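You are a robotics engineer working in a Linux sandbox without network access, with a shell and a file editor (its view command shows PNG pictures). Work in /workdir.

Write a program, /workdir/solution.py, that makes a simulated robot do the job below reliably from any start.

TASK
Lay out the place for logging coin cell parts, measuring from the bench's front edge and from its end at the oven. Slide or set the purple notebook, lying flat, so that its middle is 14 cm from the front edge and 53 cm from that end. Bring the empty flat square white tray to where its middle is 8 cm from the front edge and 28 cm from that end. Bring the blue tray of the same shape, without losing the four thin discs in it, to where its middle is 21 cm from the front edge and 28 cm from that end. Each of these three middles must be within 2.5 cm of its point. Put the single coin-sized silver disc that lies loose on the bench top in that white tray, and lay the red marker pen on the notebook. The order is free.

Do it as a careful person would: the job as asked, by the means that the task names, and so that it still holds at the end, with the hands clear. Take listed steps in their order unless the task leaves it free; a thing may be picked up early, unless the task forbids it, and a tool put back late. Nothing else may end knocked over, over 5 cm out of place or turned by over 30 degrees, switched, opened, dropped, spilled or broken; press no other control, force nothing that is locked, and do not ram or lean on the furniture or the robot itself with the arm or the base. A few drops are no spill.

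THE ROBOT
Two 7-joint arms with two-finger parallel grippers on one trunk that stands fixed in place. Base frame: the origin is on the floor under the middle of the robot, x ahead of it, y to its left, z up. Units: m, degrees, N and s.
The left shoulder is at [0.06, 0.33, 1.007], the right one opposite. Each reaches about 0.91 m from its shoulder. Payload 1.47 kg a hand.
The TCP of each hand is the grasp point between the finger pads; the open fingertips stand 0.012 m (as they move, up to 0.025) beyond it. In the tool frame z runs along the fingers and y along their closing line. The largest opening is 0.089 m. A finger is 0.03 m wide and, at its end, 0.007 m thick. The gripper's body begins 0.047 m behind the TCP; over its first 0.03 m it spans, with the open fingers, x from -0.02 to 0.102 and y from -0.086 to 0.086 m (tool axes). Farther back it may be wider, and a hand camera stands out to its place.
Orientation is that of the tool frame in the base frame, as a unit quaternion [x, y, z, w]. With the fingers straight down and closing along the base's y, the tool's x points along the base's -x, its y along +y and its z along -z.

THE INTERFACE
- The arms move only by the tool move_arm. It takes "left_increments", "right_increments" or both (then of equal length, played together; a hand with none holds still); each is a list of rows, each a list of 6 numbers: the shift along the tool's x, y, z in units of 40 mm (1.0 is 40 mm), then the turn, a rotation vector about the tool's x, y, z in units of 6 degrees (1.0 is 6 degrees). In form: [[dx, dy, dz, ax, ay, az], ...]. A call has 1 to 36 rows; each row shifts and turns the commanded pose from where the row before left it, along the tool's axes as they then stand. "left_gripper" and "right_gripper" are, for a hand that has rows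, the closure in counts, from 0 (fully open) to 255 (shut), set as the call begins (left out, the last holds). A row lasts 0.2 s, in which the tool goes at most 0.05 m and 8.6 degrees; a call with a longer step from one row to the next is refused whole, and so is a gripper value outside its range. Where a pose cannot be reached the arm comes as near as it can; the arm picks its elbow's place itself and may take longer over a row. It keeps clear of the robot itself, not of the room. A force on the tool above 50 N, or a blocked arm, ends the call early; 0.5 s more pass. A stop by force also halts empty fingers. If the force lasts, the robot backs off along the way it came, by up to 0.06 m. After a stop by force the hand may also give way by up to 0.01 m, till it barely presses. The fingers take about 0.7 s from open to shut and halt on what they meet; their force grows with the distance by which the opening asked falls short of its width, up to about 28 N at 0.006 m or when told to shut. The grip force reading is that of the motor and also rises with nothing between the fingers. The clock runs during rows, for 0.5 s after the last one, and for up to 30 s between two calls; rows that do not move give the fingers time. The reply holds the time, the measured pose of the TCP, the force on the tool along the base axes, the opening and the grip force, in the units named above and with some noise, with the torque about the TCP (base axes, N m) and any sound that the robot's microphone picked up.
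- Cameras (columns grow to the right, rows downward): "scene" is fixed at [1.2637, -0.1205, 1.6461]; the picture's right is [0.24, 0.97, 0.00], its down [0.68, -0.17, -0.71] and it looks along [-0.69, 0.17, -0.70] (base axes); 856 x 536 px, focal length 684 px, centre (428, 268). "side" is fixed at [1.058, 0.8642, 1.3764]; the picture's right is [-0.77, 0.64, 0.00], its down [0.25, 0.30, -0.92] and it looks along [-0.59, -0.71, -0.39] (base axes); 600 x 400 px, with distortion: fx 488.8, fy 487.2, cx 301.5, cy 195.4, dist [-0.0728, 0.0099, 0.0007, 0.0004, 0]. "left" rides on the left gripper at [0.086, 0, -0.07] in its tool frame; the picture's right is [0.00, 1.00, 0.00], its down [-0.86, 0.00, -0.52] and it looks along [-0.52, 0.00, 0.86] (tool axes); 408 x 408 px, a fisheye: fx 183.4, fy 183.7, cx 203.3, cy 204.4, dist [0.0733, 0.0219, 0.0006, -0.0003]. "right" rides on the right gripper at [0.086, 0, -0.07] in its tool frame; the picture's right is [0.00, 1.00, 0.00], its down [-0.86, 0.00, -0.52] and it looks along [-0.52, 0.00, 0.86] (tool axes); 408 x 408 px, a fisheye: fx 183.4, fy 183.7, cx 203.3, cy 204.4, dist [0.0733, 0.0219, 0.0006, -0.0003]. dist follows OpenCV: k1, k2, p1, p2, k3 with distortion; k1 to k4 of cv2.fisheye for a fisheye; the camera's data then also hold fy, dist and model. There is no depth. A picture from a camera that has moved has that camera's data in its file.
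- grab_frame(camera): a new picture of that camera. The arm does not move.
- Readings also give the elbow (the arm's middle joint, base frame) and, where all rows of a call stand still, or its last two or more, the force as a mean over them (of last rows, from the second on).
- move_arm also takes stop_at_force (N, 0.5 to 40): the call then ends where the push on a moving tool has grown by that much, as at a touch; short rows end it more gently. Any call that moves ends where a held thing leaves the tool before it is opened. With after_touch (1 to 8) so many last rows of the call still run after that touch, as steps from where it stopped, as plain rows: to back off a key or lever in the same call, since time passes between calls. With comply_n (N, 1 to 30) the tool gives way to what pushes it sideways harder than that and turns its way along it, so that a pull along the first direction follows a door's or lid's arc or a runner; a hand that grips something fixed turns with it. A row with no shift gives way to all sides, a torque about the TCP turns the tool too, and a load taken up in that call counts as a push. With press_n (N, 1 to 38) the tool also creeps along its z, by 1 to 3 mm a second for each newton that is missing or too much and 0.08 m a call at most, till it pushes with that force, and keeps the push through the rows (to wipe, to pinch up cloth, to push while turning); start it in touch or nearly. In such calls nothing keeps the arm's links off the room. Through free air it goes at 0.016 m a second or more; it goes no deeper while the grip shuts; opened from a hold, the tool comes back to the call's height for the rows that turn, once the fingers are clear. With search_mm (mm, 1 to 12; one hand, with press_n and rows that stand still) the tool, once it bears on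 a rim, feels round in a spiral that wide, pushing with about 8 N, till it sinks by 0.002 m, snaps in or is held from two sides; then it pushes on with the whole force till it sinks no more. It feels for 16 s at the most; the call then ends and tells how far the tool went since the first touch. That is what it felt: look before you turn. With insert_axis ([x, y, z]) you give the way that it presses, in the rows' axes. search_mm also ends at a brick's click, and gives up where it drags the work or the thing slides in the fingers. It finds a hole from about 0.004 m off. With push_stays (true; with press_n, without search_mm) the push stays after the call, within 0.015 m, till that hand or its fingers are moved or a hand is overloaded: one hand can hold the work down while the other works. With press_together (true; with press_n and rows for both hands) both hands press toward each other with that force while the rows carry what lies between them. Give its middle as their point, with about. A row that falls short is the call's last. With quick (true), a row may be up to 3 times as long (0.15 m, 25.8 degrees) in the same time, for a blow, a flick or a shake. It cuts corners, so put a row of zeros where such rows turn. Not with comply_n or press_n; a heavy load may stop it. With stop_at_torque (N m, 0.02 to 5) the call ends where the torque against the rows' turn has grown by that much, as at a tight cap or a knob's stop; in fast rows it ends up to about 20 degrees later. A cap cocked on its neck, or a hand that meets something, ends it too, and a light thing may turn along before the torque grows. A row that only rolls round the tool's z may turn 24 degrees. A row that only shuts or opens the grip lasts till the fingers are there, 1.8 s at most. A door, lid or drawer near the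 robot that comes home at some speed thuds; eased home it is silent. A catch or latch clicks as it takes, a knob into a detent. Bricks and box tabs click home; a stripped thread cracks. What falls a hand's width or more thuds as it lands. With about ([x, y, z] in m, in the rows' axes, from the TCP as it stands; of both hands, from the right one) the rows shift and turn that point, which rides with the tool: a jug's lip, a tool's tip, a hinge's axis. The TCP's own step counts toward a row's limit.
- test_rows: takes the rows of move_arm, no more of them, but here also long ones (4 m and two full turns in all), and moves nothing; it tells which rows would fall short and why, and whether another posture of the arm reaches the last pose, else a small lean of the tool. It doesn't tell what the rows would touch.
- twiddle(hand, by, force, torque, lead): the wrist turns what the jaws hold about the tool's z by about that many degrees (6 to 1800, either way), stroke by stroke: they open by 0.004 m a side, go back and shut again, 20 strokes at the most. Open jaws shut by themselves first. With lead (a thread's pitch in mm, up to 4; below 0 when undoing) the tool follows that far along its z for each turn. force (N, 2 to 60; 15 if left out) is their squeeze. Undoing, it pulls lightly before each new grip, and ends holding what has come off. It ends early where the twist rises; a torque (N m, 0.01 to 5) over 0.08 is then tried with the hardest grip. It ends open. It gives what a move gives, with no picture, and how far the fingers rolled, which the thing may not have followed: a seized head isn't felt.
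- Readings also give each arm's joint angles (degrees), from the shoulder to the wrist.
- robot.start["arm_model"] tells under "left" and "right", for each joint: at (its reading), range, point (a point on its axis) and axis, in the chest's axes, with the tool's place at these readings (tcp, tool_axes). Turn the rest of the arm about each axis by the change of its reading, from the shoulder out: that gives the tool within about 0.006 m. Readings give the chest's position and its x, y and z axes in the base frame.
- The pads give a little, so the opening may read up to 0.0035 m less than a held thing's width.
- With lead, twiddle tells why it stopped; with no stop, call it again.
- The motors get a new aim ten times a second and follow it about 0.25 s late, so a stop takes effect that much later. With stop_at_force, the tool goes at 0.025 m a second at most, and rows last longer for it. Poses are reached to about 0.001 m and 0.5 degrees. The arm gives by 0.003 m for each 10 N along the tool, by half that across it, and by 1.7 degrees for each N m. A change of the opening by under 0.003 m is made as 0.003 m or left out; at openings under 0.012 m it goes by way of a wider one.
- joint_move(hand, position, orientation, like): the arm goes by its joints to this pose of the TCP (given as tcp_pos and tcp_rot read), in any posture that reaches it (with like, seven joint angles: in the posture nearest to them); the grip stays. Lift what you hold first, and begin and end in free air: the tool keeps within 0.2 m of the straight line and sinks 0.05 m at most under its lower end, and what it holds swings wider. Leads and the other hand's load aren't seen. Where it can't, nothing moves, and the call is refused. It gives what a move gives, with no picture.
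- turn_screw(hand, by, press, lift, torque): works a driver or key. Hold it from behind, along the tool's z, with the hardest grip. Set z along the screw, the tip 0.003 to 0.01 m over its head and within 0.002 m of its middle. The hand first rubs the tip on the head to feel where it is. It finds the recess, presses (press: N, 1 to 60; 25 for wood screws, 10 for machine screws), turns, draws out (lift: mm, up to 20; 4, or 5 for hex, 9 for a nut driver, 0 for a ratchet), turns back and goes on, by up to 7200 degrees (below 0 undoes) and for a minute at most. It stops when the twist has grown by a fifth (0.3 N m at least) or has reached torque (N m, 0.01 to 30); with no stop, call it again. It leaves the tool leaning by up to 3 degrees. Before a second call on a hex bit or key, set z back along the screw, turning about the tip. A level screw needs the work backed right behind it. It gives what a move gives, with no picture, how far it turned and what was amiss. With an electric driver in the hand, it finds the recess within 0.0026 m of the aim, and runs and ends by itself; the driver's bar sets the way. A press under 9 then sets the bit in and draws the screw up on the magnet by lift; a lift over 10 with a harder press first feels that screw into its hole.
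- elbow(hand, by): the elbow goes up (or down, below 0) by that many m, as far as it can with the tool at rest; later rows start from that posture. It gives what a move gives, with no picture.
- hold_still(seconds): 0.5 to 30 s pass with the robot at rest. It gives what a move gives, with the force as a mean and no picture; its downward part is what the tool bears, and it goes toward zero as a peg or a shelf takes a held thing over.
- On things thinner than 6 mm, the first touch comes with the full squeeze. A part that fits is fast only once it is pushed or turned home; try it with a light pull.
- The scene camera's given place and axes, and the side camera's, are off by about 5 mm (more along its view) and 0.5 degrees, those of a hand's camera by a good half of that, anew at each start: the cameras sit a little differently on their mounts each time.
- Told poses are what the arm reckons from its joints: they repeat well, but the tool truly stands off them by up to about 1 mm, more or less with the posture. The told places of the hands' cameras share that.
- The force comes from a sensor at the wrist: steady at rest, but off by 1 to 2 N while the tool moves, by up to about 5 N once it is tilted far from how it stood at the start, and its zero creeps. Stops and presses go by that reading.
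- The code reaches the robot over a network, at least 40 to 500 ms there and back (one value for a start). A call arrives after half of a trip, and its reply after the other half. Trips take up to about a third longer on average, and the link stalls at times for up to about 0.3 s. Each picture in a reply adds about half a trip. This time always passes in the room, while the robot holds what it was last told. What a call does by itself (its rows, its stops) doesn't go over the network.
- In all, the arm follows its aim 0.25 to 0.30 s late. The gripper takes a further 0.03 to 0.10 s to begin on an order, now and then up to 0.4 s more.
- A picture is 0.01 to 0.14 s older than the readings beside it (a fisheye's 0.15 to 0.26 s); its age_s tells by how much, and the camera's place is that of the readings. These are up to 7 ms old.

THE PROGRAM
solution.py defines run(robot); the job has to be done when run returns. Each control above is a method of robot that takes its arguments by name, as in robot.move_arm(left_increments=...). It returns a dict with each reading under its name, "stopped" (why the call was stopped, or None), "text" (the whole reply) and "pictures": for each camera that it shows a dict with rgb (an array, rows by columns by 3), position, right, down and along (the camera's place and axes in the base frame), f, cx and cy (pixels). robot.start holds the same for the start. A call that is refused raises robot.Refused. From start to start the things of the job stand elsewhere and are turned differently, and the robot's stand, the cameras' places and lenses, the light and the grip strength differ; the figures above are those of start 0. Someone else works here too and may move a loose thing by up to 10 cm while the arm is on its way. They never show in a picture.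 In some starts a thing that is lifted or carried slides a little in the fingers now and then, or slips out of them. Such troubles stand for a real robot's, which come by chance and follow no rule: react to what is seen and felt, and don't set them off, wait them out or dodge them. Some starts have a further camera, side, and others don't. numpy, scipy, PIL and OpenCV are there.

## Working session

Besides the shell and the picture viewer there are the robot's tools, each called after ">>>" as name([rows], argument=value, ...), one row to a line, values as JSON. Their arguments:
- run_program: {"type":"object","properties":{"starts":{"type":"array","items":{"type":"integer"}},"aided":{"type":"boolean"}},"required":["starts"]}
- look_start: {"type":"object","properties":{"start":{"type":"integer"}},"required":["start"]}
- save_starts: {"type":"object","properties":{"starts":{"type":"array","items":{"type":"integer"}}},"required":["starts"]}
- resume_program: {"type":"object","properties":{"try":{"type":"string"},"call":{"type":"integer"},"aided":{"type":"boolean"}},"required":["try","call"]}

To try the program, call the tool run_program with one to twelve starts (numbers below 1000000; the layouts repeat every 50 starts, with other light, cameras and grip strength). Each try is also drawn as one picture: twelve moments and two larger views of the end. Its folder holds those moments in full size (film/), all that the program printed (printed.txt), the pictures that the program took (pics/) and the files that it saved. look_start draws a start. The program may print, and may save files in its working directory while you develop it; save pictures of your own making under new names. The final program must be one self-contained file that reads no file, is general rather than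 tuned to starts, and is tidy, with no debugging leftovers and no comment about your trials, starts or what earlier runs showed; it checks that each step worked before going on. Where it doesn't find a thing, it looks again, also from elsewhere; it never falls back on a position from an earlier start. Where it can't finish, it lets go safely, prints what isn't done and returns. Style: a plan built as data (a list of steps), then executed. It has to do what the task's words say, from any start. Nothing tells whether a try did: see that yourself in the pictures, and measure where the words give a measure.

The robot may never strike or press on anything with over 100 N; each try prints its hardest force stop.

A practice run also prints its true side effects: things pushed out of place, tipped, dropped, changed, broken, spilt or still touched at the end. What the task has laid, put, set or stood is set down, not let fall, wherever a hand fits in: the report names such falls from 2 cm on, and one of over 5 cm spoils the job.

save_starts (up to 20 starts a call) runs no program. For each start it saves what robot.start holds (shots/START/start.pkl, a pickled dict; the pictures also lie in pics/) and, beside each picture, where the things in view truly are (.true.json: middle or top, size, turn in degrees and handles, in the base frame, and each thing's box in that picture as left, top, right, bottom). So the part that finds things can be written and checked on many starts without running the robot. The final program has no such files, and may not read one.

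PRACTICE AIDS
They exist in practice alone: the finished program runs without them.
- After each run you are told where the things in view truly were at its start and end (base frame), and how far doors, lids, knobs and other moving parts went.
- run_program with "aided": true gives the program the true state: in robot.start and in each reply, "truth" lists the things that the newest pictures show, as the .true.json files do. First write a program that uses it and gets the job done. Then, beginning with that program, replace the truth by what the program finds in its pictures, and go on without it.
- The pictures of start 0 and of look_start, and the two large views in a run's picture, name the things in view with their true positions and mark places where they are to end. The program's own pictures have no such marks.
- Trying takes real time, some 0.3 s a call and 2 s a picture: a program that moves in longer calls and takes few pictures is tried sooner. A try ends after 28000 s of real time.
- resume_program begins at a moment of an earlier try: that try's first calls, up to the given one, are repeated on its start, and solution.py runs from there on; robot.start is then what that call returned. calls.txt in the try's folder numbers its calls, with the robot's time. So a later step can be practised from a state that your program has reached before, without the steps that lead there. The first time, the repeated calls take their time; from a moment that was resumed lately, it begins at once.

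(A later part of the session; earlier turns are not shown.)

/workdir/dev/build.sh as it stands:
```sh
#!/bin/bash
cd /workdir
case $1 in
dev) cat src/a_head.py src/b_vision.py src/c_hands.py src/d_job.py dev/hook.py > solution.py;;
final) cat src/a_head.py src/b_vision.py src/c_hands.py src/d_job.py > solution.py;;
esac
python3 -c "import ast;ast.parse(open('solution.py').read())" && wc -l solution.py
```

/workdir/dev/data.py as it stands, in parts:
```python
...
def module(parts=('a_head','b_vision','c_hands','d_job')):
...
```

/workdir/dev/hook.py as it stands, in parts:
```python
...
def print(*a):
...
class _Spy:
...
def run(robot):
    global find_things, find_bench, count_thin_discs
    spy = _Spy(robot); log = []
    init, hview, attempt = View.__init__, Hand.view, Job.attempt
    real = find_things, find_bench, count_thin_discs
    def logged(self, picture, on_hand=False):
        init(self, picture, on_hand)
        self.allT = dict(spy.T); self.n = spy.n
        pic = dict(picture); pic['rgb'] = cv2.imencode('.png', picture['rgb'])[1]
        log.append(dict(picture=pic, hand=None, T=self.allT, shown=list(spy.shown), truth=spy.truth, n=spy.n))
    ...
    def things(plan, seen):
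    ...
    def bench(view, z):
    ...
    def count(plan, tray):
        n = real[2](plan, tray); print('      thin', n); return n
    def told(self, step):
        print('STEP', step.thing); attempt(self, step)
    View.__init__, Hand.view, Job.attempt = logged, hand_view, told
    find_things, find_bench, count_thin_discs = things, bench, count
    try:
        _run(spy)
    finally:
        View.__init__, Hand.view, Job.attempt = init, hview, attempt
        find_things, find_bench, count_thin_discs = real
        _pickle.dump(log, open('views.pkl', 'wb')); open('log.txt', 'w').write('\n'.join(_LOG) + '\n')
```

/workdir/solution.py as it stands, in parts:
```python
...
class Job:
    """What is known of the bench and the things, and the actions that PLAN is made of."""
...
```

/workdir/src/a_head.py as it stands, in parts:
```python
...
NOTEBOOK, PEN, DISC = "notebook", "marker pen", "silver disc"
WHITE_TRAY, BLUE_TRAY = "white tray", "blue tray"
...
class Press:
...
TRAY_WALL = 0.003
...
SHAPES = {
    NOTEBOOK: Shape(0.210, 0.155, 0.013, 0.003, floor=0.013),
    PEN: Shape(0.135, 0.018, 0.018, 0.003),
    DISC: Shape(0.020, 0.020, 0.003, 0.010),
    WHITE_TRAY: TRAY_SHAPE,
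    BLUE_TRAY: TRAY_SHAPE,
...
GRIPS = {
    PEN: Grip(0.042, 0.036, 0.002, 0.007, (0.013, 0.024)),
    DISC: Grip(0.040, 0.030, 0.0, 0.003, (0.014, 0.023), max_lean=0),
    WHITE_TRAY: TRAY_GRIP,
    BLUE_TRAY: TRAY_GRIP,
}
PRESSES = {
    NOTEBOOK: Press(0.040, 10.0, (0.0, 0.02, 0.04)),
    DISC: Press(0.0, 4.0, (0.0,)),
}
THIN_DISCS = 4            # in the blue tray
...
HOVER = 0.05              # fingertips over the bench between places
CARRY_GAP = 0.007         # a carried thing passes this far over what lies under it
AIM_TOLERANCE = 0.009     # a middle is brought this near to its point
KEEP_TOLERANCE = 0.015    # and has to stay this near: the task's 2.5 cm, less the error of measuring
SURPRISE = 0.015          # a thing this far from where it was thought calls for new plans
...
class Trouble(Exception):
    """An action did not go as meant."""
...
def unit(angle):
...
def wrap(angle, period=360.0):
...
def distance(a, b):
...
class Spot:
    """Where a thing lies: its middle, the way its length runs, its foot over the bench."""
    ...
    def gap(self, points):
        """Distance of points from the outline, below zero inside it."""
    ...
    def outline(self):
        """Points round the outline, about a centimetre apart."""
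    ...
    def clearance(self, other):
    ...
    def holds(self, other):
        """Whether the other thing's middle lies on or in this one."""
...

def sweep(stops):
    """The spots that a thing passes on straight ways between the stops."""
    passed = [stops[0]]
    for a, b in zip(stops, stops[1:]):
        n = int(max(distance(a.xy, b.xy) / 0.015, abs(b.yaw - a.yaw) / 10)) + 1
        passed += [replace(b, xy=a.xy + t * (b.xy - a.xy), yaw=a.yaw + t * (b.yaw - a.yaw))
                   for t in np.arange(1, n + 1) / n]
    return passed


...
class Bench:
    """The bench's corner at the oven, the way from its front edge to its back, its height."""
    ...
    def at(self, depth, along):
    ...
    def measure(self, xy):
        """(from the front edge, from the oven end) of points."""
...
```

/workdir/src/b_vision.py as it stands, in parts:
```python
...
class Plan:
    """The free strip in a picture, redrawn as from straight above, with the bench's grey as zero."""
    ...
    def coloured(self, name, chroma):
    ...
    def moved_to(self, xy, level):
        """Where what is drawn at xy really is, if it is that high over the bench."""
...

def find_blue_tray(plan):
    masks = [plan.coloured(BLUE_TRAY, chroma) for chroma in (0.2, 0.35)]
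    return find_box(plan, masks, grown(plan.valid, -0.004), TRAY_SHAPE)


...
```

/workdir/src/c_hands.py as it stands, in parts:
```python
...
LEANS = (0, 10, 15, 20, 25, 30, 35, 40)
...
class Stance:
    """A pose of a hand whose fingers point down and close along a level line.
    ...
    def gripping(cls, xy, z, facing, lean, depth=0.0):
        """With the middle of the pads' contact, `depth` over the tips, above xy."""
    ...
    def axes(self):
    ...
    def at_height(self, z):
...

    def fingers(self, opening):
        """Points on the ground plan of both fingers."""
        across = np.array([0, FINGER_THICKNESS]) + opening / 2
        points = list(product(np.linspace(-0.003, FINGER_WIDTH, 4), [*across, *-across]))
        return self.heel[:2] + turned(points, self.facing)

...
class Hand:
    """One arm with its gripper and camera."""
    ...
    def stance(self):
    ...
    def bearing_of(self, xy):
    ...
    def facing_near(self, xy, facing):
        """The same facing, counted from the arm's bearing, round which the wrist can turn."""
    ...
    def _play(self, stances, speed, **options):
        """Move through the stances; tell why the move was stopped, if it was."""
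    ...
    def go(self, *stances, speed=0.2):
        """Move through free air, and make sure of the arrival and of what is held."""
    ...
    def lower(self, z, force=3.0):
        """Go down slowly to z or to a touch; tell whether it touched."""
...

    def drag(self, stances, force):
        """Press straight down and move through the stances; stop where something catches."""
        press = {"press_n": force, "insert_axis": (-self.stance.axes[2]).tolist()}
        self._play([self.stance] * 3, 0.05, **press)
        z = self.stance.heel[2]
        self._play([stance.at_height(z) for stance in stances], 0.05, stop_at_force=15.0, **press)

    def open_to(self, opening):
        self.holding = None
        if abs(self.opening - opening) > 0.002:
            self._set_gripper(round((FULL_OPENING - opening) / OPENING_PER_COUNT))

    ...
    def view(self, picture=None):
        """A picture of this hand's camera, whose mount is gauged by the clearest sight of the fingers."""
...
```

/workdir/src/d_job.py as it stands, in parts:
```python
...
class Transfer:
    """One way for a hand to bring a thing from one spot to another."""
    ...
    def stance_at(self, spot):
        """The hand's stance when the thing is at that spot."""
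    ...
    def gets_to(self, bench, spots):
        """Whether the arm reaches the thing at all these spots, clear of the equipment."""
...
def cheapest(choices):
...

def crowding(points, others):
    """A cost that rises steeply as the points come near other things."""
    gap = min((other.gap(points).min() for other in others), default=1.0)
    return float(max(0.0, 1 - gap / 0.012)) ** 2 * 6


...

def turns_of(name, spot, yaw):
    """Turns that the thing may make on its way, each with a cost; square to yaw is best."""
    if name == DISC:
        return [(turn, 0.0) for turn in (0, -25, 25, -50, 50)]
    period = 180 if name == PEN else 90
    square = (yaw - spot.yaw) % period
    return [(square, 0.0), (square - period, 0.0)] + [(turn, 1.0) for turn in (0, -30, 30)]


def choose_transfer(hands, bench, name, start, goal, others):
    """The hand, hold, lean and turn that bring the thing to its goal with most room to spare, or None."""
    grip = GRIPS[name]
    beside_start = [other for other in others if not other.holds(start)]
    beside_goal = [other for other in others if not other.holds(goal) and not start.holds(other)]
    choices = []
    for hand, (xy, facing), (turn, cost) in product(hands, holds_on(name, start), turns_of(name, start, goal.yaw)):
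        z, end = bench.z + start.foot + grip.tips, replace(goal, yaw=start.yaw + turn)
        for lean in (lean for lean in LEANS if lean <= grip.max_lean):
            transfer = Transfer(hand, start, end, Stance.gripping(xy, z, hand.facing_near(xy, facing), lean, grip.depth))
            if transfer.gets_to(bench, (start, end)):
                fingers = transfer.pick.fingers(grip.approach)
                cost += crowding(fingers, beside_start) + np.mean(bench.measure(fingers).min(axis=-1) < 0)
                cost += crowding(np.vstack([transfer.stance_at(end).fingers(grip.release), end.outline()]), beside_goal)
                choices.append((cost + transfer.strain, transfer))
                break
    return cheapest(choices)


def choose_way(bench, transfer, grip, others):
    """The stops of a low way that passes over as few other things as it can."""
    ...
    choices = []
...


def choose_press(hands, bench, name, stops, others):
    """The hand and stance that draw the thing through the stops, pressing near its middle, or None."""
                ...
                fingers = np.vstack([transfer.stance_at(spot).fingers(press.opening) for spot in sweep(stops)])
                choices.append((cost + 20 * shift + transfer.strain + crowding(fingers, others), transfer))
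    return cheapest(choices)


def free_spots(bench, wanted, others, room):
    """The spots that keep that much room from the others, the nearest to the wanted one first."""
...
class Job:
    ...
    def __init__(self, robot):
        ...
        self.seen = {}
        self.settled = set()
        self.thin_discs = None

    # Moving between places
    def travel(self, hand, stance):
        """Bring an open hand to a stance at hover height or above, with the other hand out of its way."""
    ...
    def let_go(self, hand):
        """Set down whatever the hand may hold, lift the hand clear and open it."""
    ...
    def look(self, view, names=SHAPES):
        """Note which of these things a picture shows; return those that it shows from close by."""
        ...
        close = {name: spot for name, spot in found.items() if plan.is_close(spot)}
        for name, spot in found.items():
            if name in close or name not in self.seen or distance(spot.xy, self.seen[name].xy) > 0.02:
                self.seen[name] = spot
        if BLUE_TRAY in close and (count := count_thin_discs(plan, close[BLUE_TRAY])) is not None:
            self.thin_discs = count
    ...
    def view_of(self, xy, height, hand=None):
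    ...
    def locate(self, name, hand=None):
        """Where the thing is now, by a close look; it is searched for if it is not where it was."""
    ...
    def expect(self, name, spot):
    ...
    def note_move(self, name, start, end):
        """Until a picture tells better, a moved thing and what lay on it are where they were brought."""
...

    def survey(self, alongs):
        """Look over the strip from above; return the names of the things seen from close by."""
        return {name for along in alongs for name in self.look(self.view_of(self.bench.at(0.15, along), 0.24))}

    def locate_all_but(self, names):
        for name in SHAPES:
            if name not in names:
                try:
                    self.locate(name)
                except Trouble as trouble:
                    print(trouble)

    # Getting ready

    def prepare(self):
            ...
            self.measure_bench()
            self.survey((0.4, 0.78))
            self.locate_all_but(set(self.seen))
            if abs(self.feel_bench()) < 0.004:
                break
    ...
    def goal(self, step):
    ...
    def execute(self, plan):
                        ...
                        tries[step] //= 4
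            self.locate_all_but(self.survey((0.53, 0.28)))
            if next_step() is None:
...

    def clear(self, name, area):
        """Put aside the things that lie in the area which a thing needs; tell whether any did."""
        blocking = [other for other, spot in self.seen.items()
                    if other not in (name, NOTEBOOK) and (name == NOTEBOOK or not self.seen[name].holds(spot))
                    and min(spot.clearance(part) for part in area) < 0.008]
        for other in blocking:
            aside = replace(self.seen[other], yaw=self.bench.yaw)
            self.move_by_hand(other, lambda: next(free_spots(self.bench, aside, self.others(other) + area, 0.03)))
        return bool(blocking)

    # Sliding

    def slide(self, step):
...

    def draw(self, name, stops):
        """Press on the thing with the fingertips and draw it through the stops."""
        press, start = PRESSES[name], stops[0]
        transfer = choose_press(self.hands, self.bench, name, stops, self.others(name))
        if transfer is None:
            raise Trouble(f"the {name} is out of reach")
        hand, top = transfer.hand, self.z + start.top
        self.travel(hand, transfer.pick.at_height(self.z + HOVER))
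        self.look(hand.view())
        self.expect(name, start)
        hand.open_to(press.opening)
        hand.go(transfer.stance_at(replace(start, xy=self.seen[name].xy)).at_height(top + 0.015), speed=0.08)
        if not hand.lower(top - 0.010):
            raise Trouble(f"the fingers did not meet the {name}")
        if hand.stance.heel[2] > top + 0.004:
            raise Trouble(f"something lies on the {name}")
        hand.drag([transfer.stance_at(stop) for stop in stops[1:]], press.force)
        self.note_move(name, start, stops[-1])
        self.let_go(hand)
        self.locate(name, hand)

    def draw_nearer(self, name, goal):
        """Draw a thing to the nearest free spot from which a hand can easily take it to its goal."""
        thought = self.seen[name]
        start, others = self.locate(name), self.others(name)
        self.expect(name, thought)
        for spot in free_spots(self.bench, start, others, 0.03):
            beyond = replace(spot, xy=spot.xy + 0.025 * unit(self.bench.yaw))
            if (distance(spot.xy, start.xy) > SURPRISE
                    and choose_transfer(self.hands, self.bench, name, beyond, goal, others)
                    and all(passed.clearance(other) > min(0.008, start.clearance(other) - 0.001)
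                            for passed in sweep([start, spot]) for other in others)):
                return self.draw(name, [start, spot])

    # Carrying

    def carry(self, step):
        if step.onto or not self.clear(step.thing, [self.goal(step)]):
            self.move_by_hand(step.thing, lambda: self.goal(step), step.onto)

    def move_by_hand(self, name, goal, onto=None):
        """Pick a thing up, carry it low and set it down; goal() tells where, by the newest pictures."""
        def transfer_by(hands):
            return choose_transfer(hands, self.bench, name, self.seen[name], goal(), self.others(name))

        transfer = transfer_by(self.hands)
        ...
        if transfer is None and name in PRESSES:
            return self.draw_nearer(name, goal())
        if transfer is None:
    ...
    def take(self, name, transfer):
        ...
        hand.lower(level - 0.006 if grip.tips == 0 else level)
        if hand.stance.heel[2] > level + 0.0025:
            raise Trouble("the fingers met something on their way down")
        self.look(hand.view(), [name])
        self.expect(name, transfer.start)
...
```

View /workdir/dev/m1.png

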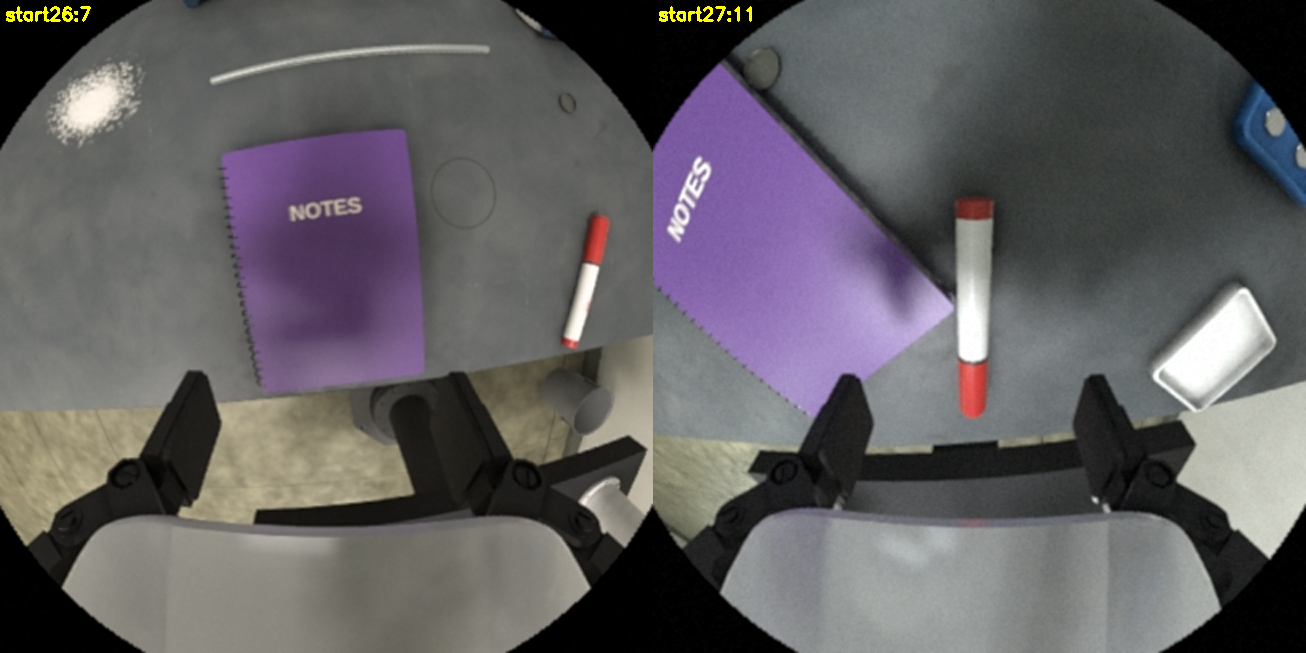

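```bash
cd /workdir && python3 - <<'E'
def rep(a,b,cnt=1):
    global s
    assert s.count(a)==cnt,(a,s.count(a))
    s=s.replace(a,b)
def between(a,b,new):
    global s
    i=s.index(a); j=s.index(b,i); s=s[:i]+new+s[j:]

p='src/a_head.py'; s=open(p).read()
rep('''    DISC: Press(0.0, 4.0, (0.0,)),
''','''    PEN: Press(0.0, 4.0, (0.0,)),
    DISC: Press(0.0, 4.0, (0.0,)),
''')
rep("AIM_TOLERANCE = 0.009 ","AIM_TOLERANCE = 0.010 ")
rep('''def sweep(stops):
    """The spots that a thing passes on straight ways between the stops."""
    passed = [stops[0]]
    for a, b in zip(stops, stops[1:]):
        n = int(max(distance(a.xy, b.xy) / 0.015, abs(b.yaw - a.yaw) / 10)) + 1
''','''def sweep(stops, stride=0.015):
    """The spots that a thing passes on straight ways between the stops."""
    passed = [stops[0]]
    for a, b in zip(stops, stops[1:]):
        n = round(np.ceil(max(distance(a.xy, b.xy) / stride, abs(b.yaw - a.yaw) / 10) - 0.001))
''')
open(p,'w').write(s)

p='src/b_vision.py'; s=open(p).read()
rep('''def find_blue_tray(plan):''','''def notebook_lies_at(plan, spot):
    """Whether the purple in a picture from very near matches the part of that outline which is in sight."""
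    inside = plan.valid & (spot.gap(plan.moved_to(plan.xy, spot.top)) < 0)
    purple = plan.coloured(NOTEBOOK, 0.12)
    return (inside & purple).sum() > 0.62 * (inside | purple).sum()


def find_blue_tray(plan):''')
open(p,'w').write(s)

p='src/c_hands.py'; s=open(p).read()
between('    def drag(','    def open_to','''    def drag(self, stance, force):
        """Press straight down and move level to the stance."""
        press = {"press_n": force, "insert_axis": (-self.stance.axes[2]).tolist()}
        self._play([self.stance] * 3, 0.05, **press)
        if distance(stance.heel[:2], self.stance.heel[:2]) > 0.002:
            if self._play([stance.at_height(self.stance.heel[2])], 0.05, stop_at_force=15.0, **press):
                raise Trouble(f"the {self.side} hand caught on something")

''')
open(p,'w').write(s)

p='src/d_job.py'; s=open(p).read()
between('def crowding(','def turns_of','''def room_at(points, others):
    return float(min((other.gap(points).min() for other in others), default=1.0))


def crowding(points, others):
    """A cost that rises steeply as the points come near other things."""
    return 6 * max(0.0, 1 - room_at(points, others) / 0.012) ** 2


def holds_on(name, spot):
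    """What suits the thing: a point to close on, a facing of the hand and a cost."""
    if name == DISC:
        return [(spot.xy, facing, 0.0) for facing in range(0, 360, 15)]
    if name == PEN:
        return [(spot.xy + shift * unit(spot.yaw), spot.yaw + flip, 30 * abs(shift))
                for shift in (0.0, -0.02, 0.02, -0.035, 0.035) for flip in (0, 180)]
    walls = (np.array([spot.shape.length, spot.shape.width] * 2) - TRAY_WALL) / 2
    return [(spot.xy + half * unit(spot.yaw + 90 * i), spot.yaw + 90 * i + flip, 0.0)
            for i, half in enumerate(walls) for flip in (90, -90)]


''')
between('def choose_transfer(','def choose_way','''def choose_transfer(hands, bench, name, start, goal, others, bumps=()):
    """The hand, hold, lean and turn that bring the thing to its goal with most room to spare, or None.

    Holds like the stances in `bumps`, in which the fingers met something, are avoided.
    """
    grip = GRIPS[name]
    beside_start = [other for other in others if not other.holds(start) and not start.holds(other)]
    beside_goal = [other for other in others if not other.holds(goal) and not start.holds(other)]
    z, choices = bench.z + start.foot + grip.tips, []
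    for hand, (xy, facing, hold_cost), (turn, turn_cost) in product(
            hands, holds_on(name, start), turns_of(name, start, goal.yaw)):
        end = replace(goal, yaw=start.yaw + turn)
        picks = (Stance.gripping(xy, z, hand.facing_near(xy, facing), lean, grip.depth)
                 for lean in LEANS if lean <= grip.max_lean)
        pick = next((pick for pick in picks if Transfer(hand, start, end, pick).gets_to(bench, (start, end))), None)
        if pick is None or room_at(pick.fingers(grip.approach), beside_start) < 0.001:
            continue
        transfer, fingers = Transfer(hand, start, end, pick), pick.fingers(grip.approach)
        cost = (hold_cost + turn_cost + transfer.strain + 3 * sum(map(pick.is_like, bumps))
                + crowding(fingers, beside_start) + np.mean(bench.measure(fingers).min(axis=-1) < 0)
                + crowding(np.vstack([transfer.stance_at(end).fingers(grip.release), end.outline()]), beside_goal))
        choices.append((cost, transfer))
    return cheapest(choices)


''')
rep('''    choices = []
    for hand, shift in product(hands, press.off_middle):
        outward = hand.bearing_of(start.xy)
        upright = [(bench.yaw - 90, 0, 0.0), (bench.yaw + 90, 0, 0.0), (bench.yaw, 0, 0.6)]
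        for facing, lean, cost in upright + [(outward + turn, lean, 1.0) for turn in (0, -25, 25) for lean in LEANS[1:]]:
''','''    higher = [other for other in others if other.top > start.top - 0.003]
    upright = [(bench.yaw + turn, 0, 0.6 * abs(unit(turn)[0])) for turn in range(-120, 121, 30)]
    choices = []
    for hand, shift in product(hands, press.off_middle):
        outward = hand.bearing_of(start.xy)
        leaning = [(outward + turn, lean, 1.0) for turn in (0, -25, 25) for lean in LEANS[1:]]
        for facing, lean, cost in upright + leaning:
''')
rep("transfer.strain + crowding(fingers, others), transfer","transfer.strain + crowding(fingers, higher), transfer")
rep('''        self.settled = set()
''','''        self.settled = set()
        self.bumps = []
''')
rep('''        for name, spot in found.items():
            if name in close or name not in self.seen or distance(spot.xy, self.seen[name].xy) > 0.02:
                self.seen[name] = spot
''','''        self.seen = {**found, **self.seen, **close}
''')
between('    def survey(','    # Getting ready','''    def survey(self, alongs):
        """Look over the strip from above, and then for each thing that was not seen from close by."""
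        close = {name for along in alongs for name in self.look(self.view_of(self.bench.at(0.15, along), 0.24))}
        for name in SHAPES:
            if name not in close:
                try:
                    self.locate(name)
                except Trouble as trouble:
                    print(trouble)

''')
rep('''            self.survey((0.4, 0.78))
            self.locate_all_but(set(self.seen))
''','''            self.survey((0.18, 0.42, 0.75))
''')
rep("self.locate_all_but(self.survey((0.53, 0.28)))","self.survey((0.53, 0.28))")
between('    def clear(','    # Sliding','''    def clear(self, name, area):
        """Put aside a thing that lies in the area which this one needs; tell whether there was one."""
        trays = [self.seen[tray] for tray in (WHITE_TRAY, BLUE_TRAY) if tray in self.seen]
        for other, spot in self.seen.items():
            loose = other not in (name, NOTEBOOK) and not any(tray.holds(spot) for tray in trays)
            if loose and min(spot.clearance(part) for part in area) < 0.008:
                aside = next(free_spots(self.bench, replace(spot, yaw=self.bench.yaw), self.others(other) + area, 0.03))
                self.move_by_hand(other, lambda: aside)
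                return True
        return False

''')
between('    def draw(','    # Carrying','''    def draw(self, name, stops):
        """Press on the thing with the fingertips and draw it through the stops, watching that it follows."""
        press, start = PRESSES[name], stops[0]
        transfer = choose_press(self.hands, self.bench, name, stops, self.others(name))
        if transfer is None:
            raise Trouble(f"the {name} is out of reach")
        hand, top = transfer.hand, self.z + start.top
        self.travel(hand, transfer.pick.at_height(self.z + HOVER))
        self.look(hand.view())
        self.expect(name, start)
        start = replace(start, xy=self.seen[name].xy)
        hand.open_to(press.opening)
        hand.go(transfer.stance_at(start).at_height(top + 0.015), speed=0.08)
        if not hand.lower(top - 0.010):
            raise Trouble(f"the fingers did not meet the {name}")
        if hand.stance.heel[2] > top + 0.004:
            raise Trouble(f"the fingers met something over the {name}")
        spots = sweep([start] + stops[1:], stride=0.1)
        for spot, ahead in zip(spots, spots[1:]):
            self.expect_under(hand, name, spot)
            hand.drag(transfer.stance_at(ahead), press.force)
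            self.note_move(name, spot, ahead)
        self.let_go(hand)
        self.locate(name, hand)

    def expect_under(self, hand, name, spot):
        """The fingers hide much of what they press on, but a picture still tells if it is elsewhere."""
        if name != NOTEBOOK:
            self.look(hand.view(), [name])
            self.expect(name, spot)
        elif not notebook_lies_at(Plan(hand.view(), self.bench), spot):
            raise Trouble(f"the {name} is not squarely under the fingers")

    def draw_free(self, name, goal):
        """Draw a thing that is too far off or hemmed in to a spot from which a hand can easily take it."""
        thought = self.seen[name]
        start, others = self.locate(name), self.others(name)
        self.expect(name, thought)
        for spot in free_spots(self.bench, start, others, 0.03):
            beyond = replace(spot, xy=spot.xy + 0.025 * unit(self.bench.yaw))
            if (distance(spot.xy, start.xy) > SURPRISE
                    and all(passed.clearance(other) > min(0.008, start.clearance(other) - 0.001)
                            for passed in sweep([start, spot]) for other in others)
                    and choose_transfer(self.hands, self.bench, name, beyond, goal, others)):
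                return self.draw(name, [start, spot])

''')
rep("self.draw_nearer(name, goal())","self.draw_free(name, goal())")
rep("goal(), self.others(name))\n","goal(), self.others(name), self.bumps)\n")
rep('''        if hand.stance.heel[2] > level + 0.0025:
''','''        if hand.stance.heel[2] > level + 0.0025:
            self.bumps.append(transfer.pick)
''')
open(p,'w').write(s)
p='src/c_hands.py'; s=open(p).read()
rep('''    def fingers(self, opening):''','''    def is_like(self, other):
        return distance(self.tcp, other.tcp) < 0.012 and abs(wrap(self.facing - other.facing, 180)) < 20

    def fingers(self, opening):''')
open(p,'w').write(s)

p='dev/hook.py'; s=open(p).read()
rep("global find_things, find_bench, count_thin_discs","global find_things, find_bench, count_thin_discs, notebook_lies_at")
rep("    def told(self, step):","""    nla = notebook_lies_at
    def lies(plan, spot):
        inside = plan.valid & (spot.gap(plan.moved_to(plan.xy, spot.top)) < 0); purple = plan.coloured(NOTEBOOK, 0.12)
        print('      IOU %.2f v%d' % ((inside & purple).sum() / max(1, (inside | purple).sum()), len(log) - 1)); return nla(plan, spot)
    notebook_lies_at = lies
    def told(self, step):""")
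rep("        find_things, find_bench, count_thin_discs = real\n","        find_things, find_bench, count_thin_discs = real; notebook_lies_at = nla\n")
open(p,'w').write(s)
E
dev/build.sh dev; python3 - <<'E'
import sys,time; sys.path.insert(0,'/workdir/dev')
from data import *
m=module()
class R: pass
r=R(); r.start=pickle.load(open('/workdir/shots/27/start.pkl','rb'))
H=[m.Hand(r,'left'),m.Hand(r,'right')]
B=m.Bench(np.array([0.43,-0.45]),0.0,0.86); S=m.SHAPES
nb=m.Spot(S[m.NOTEBOOK],np.array([0.609,0.028]),32); pen=m.Spot(S[m.PEN],np.array([0.548,-0.101]),172)
for p,n in ((pen,nb),(m.Spot(S[m.PEN],np.array([0.57,-0.01]),0),m.Spot(S[m.NOTEBOOK],np.array([0.57,0.08]),0)),(m.Spot(S[m.PEN],np.array([0.57,-0.06]),0),m.Spot(S[m.NOTEBOOK],np.array([0.57,0.08]),0))):
    t=time.time(); T=m.choose_transfer(H,B,m.PEN,p,m.Spot(S[m.PEN],n.xy,n.yaw,0.013),[n]); print(T and (T.hand.side,T.pick),time.time()-t)
print([ (s.xy.round(3),s.yaw) for s in m.sweep([nb,nb,m.replace(nb,xy=nb.xy+[0,0.25],yaw=20)],0.1)])
E
```

```text
1357 solution.py
('right', Stance(heel=array([ 0.4984866 , -0.09404134,  0.862     ]), facing=-7.999999999999972, lean=0)) 0.032670021057128906
None 0.033353328704833984
('right', Stance(heel=array([ 0.555, -0.06 ,  0.862]), facing=7.105427357601002e-15, lean=0)) 0.04003119468688965
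[(array([0.609, 0.028]), 32), (array([0.609, 0.111]), np.float64(28.0)), (array([0.609, 0.195]), np.float64(24.0)), (array([0.609, 0.278]), np.float64(20.0))]
```

```bash
cd /workdir && cat > dev/stress.py <<'E'

# ---- stress set-up: wedge the pen against the notebook and the disc against the white tray, then do the plan
_execute = Job.execute
def _wedged(self, plan):
    b = self.bench
    def put(name, depth, along, yaw=0.0):
        for _ in range(5):
            if distance(self.seen[name].xy, b.at(depth, along)) < 0.006: return
            try: self.move_by_hand(name, lambda: Spot(SHAPES[name], b.at(depth, along), b.yaw + yaw))
            except Trouble as t:
                print('setup', t)
                for h in self.hands: self.let_go(h)
                self.locate(name)
    put(DISC, 0.085, 0.28 + 0.056)
    put(PEN, 0.14, 0.53 - 0.090)
    for _ in range(3):
        try:
            s = self.locate(NOTEBOOK)
            if distance(s.xy, b.at(0.14, 0.53)) < 0.01: break
            self.draw(NOTEBOOK, [s, replace(s, xy=b.at(0.14, b.measure(s.xy)[1])), replace(s, xy=b.at(0.14, 0.528))])
        except Trouble as t:
            print('setup', t)
            for h in self.hands: self.let_go(h)
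    put(WHITE_TRAY, 0.08, 0.28)
    print('SETUP OVER')
    _execute(self, plan)
Job.execute = _wedged
E
dev/build.sh dev; cat dev/stress.py >> solution.py
```

```text
1357 solution.py
```

>>> run_program(starts=[27,60,75], aided=true)

```text
start 27: the program ran to its end; ended at 333 s after 207 calls; force stops 0; side effects: none; picture: runs/015_start27/film.png
truly, at the start (base frame, m): notebook middle [0.576, 0.426, 0.866], turned -90.0 degrees; front strip of the bench top [0.57, 0.6, 0.86], turned -90.0 degrees; cell parts tray middle [0.501, -0.27, 0.867], turned 138.0 degrees; cell parts tray middle [0.659, -0.3, 0.867], turned 62.0 degrees; coin cell can middle [0.7, -0.017, 0.861], turned -50.0 degrees; marker pen middle [0.551, -0.055, 0.869], turned 174.0 degrees; stirring rod middle [0.73, 0.15, 0.863], turned -88.0 degrees; coin cell spacer middle [0.638, -0.308, 0.864], turned 62.0 degrees; coin cell spacer middle [0.653, -0.279, 0.864], turned 62.0 degrees; coin cell spacer middle [0.665, -0.323, 0.864], turned 62.0 degrees
truly, at the end (base frame, m): notebook middle [0.582, 0.086, 0.866], turned -92.0 degrees; front strip of the bench top [0.57, 0.6, 0.86], turned -90.0 degrees; cell parts tray middle [0.513, -0.17, 0.867], turned 180.0 degrees; cell parts tray middle [0.643, -0.168, 0.867], turned 90.0 degrees; coin cell can middle [0.518, -0.167, 0.865], turned -57.0 degrees; marker pen middle [0.587, 0.082, 0.882], turned 178.0 degrees; coin cell spacer middle [0.628, -0.185, 0.864], turned 91.0 degrees; coin cell spacer middle [0.628, -0.152, 0.864], turned 90.0 degrees; coin cell spacer middle [0.659, -0.185, 0.864], turned 92.0 degrees; coin cell spacer middle [0.659, -0.152, 0.864], turned 92.0 degrees; stirring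 rod middle [0.73, 0.15, 0.863], turned -88.0 degrees
truly, parts that move: mixer cup slides from 0 (shut) to 3 (open) mm: -0 at the start, -0 to -0 on the way, -0 at the end; stirrer plate heat dial turns from 270 (shut) to 0 (open) degrees: 270 at the start, 270 to 270 on the way, 270 at the end; top bench unit drawer slides from 0 (shut) to 475 (open) mm: 0 at the start, 0 to 0 on the way, 0 at the end; stirrer plate stir dial turns from 0 (shut) to 180 (open) degrees: 0 at the start, 0 to 0 on the way, 0 at the end; pellet press power button slides from 0 (shut) to 2 (open) mm: -0 at the start, -0 to -0 on the way, -0 at the end; pellet press release button slides from 0 (shut) to 2 (open) mm: -0 at the start, -0 to -0 on the way, -0 at the end; pellet press start button slides from 0 (shut) to 2 (open) mm: -0 at the start, -0 to -0 on the way, -0 at the end; pellet press guard door turns from 0 (shut) to 115 (open) degrees: 0 at the start, 0 to 0 on the way, 0 at the end
SETUP OVER
silver disc: the right hand caught on something
silver disc: the right hand has no proper hold (opening 0.0000 m)
Done: everything is in its place.

start 60: the program ran to its end; ended at 340 s after 212 calls; force stops 0; side effects: none; picture: runs/015_start60/film.png
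truly, at the start (base frame, m): notebook middle [0.563, 0.325, 0.866], turned -90.0 degrees; front strip of the bench top [0.62, 0.6, 0.86], turned -90.0 degrees; cell parts tray middle [0.592, -0.353, 0.867], turned -80.0 degrees; cell parts tray middle [0.714, -0.327, 0.867], turned -22.0 degrees; coin cell can middle [0.659, -0.068, 0.861], turned 120.0 degrees; marker pen middle [0.56, -0.065, 0.869], turned -15.0 degrees; coin cell spacer middle [0.692, -0.336, 0.864], turned -22.0 degrees; coin cell spacer middle [0.704, -0.307, 0.864], turned -22.0 degrees; coin cell spacer middle [0.723, -0.348, 0.864], turned -22.0 degrees; coin cell spacer middle [0.734, -0.319, 0.864], turned -22.0 degrees
truly, at the end (base frame, m): notebook middle [0.621, 0.087, 0.866], turned -90.0 degrees; front strip of the bench top [0.62, 0.6, 0.86], turned -90.0 degrees; cell parts tray middle [0.559, -0.164, 0.867], turned 0.0 degrees; cell parts tray middle [0.691, -0.167, 0.867], turned 0.0 degrees; coin cell can middle [0.557, -0.163, 0.865], turned 142.0 degrees; marker pen middle [0.625, 0.085, 0.882], turned 0.0 degrees; coin cell spacer middle [0.675, -0.183, 0.864], turned 0.0 degrees; coin cell spacer middle [0.675, -0.152, 0.864], turned 0.0 degrees; coin cell spacer middle [0.708, -0.183, 0.864], turned 0.0 degrees; coin cell spacer middle [0.708, -0.152, 0.864], turned 0.0 degrees; stirring rod middle [0.78, 0.15, 0.863], turned -88.0 degrees
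truly, parts that move: mixer cup slides from 0 (shut) to 3 (open) mm: -0 at the start, -0 to -0 on the way, -0 at the end; top bench unit drawer slides from 0 (shut) to 475 (open) mm: 0 at the start, 0 to 0 on the way, 0 at the end; stirrer plate heat dial turns from 270 (shut) to 0 (open) degrees: 270 at the start, 270 to 270 on the way, 270 at the end; stirrer plate stir dial turns from 0 (shut) to 180 (open) degrees: 0 at the start, 0 to 0 on the way, 0 at the end; pellet press power button slides from 0 (shut) to 2 (open) mm: -0 at the start, -0 to -0 on the way, -0 at the end; pellet press release button slides from 0 (shut) to 2 (open) mm: -0 at the start, -0 to -0 on the way, -0 at the end; pellet press start button slides from 0 (shut) to 2 (open) mm: -0 at the start, -0 to -0 on the way, -0 at the end; pellet press guard door turns from 0 (shut) to 115 (open) degrees: 0 at the start, 0 to 0 on the way, 0 at the end
setup the marker pen is not where it was last seen
setup the left hand caught on something
SETUP OVER
Done: everything is in its place.

start 75: the program ran to its end; ended at 256 s after 170 calls; force stops 0; side effects: none; picture: runs/015_start75/film.png
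truly, at the start (base frame, m): notebook middle [0.561, 0.188, 0.866], turned -90.0 degrees; front strip of the bench top [0.62, 0.6, 0.86], turned -90.0 degrees; cell parts tray middle [0.525, -0.305, 0.867], turned -29.0 degrees; cell parts tray middle [0.694, -0.273, 0.867], turned -98.0 degrees; coin cell can middle [0.656, -0.084, 0.861], turned 49.0 degrees; marker pen middle [0.56, -0.065, 0.869], turned -15.0 degrees
truly, at the end (base frame, m): notebook middle [0.619, 0.087, 0.866], turned -90.0 degrees; front strip of the bench top [0.62, 0.6, 0.86], turned -90.0 degrees; cell parts tray middle [0.561, -0.169, 0.867], turned 0.0 degrees; cell parts tray middle [0.691, -0.168, 0.867], turned -90.0 degrees; coin cell can middle [0.559, -0.168, 0.865], turned 102.0 degrees; marker pen middle [0.622, 0.083, 0.881], turned 2.0 degrees; coin cell spacer middle [0.675, -0.183, 0.864], turned -90.0 degrees; coin cell spacer middle [0.675, -0.15, 0.864], turned -90.0 degrees; coin cell spacer middle [0.706, -0.183, 0.864], turned -90.0 degrees; coin cell spacer middle [0.706, -0.15, 0.864], turned -90.0 degrees; stirring rod middle [0.78, 0.15, 0.863], turned -88.0 degrees
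truly, parts that move: mixer cup slides from 0 (shut) to 3 (open) mm: -0 at the start, -0 to -0 on the way, -0 at the end; top bench unit drawer slides from 0 (shut) to 475 (open) mm: 0 at the start, 0 to 0 on the way, 0 at the end; stirrer plate heat dial turns from 270 (shut) to 0 (open) degrees: 270 at the start, 270 to 270 on the way, 270 at the end; stirrer plate stir dial turns from 0 (shut) to 180 (open) degrees: 0 at the start, 0 to 0 on the way, 0 at the end; pellet press power button slides from 0 (shut) to 2 (open) mm: -0 at the start, -0 to -0 on the way, -0 at the end; pellet press release button slides from 0 (shut) to 2 (open) mm: -0 at the start, -0 to -0 on the way, -0 at the end
setup the right hand has no proper hold (opening 0.0000 m)
SETUP OVER
Done: everything is in its place.
```

```bash
cd /workdir && cat > dev/lg.sh <<'E'
#!/bin/bash
sed -E 's/ q \[[^]]*\]//; s/^ *//; s/.insert_axis.: \[[^]]*\]//; s/the force on the tool changed.*/TOUCH/; s/\(was.*//; s/.stop_at_force.: 15.0, //; s/ move_//; s/\([0-9.]+s\)//' runs/$1/log.txt | cut -c1-170
E
chmod +x dev/lg.sh; python3 dev/result.py '015*'; grep -h IOU runs/015*/log.txt | awk '{printf "%s ",$2}'; echo; dev/lg.sh 015_start27 | awk '/^SETUP/{f=1} f && /press_n|TRUE|^STEP|^silver|^marker/' | head -44; echo; dev/lg.sh 015_start60 | grep -B6 'caught on'
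```

```text
015_start27 t332 PPPDDB Fmax 15
015_start60 t340 PPPDDB Fmax 12
015_start75 t255 PPDDB Fmax 11
0.97 0.94 0.89 0.88 0.85 0.97 0.94 0.96 0.96 0.91 0.93 0.93 0.93 0.88 
STEP marker pen
#117 t195.6 r n3 {'press_n': 4.0, } pos [0.5762, -0.0057, 0.9014] w 0.0000 F [-1.2, 0.4, 3.7]  
TRUE marker pen now [0.577, -0.026, 0.87] yaw 180.0 tilt 109 
#118 t197.7 r n4 {'press_n': 4.0, } pos [0.5751, -0.0388, 0.9014] w 0.0000 F [0.0, 1.0, 4.5]  
STEP marker pen
#131 t214.3 r n3 {'press_n': 4.0, } pos [0.575, -0.0253, 0.9014] w 0.0000 F [-1.4, -0.1, 4.0]  
TRUE marker pen now [0.585, -0.034, 0.869] yaw -180.0 tilt 144 
#132 t215.8 r n3 {'press_n': 4.0, } pos [0.5891, -0.0386, 0.9014] w 0.0000 F [-2.5, 1.1, 4.0]  
STEP marker pen
TRUE marker pen now [0.585, -0.033, 0.869] yaw -179.0 tilt 147 
TRUE marker pen now [0.584, -0.033, 0.89] yaw -179.0 tilt 147 
TRUE marker pen now [0.587, 0.081, 0.889] yaw 178.0 tilt 147 
TRUE marker pen now [0.587, 0.081, 0.882] yaw 178.0 tilt 147 
TRUE marker pen now [0.587, 0.082, 0.882] yaw 178.0 tilt 144 
STEP silver disc
#162 t262.5 r n3 {'press_n': 4.0, } pos [0.5258, -0.1062, 0.8878] w 0.0000 F [-0.2, 1.3, 3.4]  
TRUE silver disc now [0.518, -0.105, 0.861] yaw -56.0 tilt 0 
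#163 t263.7 r n4 {'press_n': 4.0, } pos [0.5245, -0.0988, 0.8881] w 0.0000 F [-0.7, 0.7, 0.6]  2 (right hand): TOUCH
silver disc: the right hand caught on something
STEP silver disc
TRUE silver disc now [0.517, -0.105, 0.882] yaw -56.0 tilt 0 
TRUE silver disc now [0.513, -0.167, 0.882] yaw -56.0 tilt 0 
TRUE silver disc now [0.518, -0.167, 0.865] yaw -57.0 tilt 0 
silver disc: the right hand has no proper hold (opening 0.0000 m)
STEP blue tray
TRUE blue tray now [0.659, -0.3, 0.874] yaw 63.0 tilt 0 
TRUE blue tray now [0.643, -0.168, 0.87] yaw 90.0 tilt 1 
TRUE blue tray now [0.643, -0.168, 0.867] yaw 90.0 tilt 0 

TRUE notebook now [0.617, 0.325, 0.866] yaw -90.0 tilt 0 
#65 t110.3 l n6 {'press_n': 10.0, } pos [0.6204, 0.3213, 0.8967] w 0.0416 F [-4.7, -0.3, 10.3]  
IOU 0.94 v20
#67 t112.1 l n3 {'press_n': 10.0, } pos [0.6209, 0.3213, 0.8967] w 0.0416 F [-4.4, 0.4, 9.0]  
TRUE notebook now [0.621, 0.318, 0.866] yaw -88.0 tilt 0 
#68 t113.4 l n8 {'press_n': 10.0, } pos [0.6226, 0.3178, 0.8968] w 0.0404 F [-0.9, -0.3, 1.3]  2 (left hand): the held thing left the tool; the commanded pose is now the 
setup the left hand caught on something
```

```bash
cd /workdir && dev/build.sh dev
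```

```text
1357 solution.py
```

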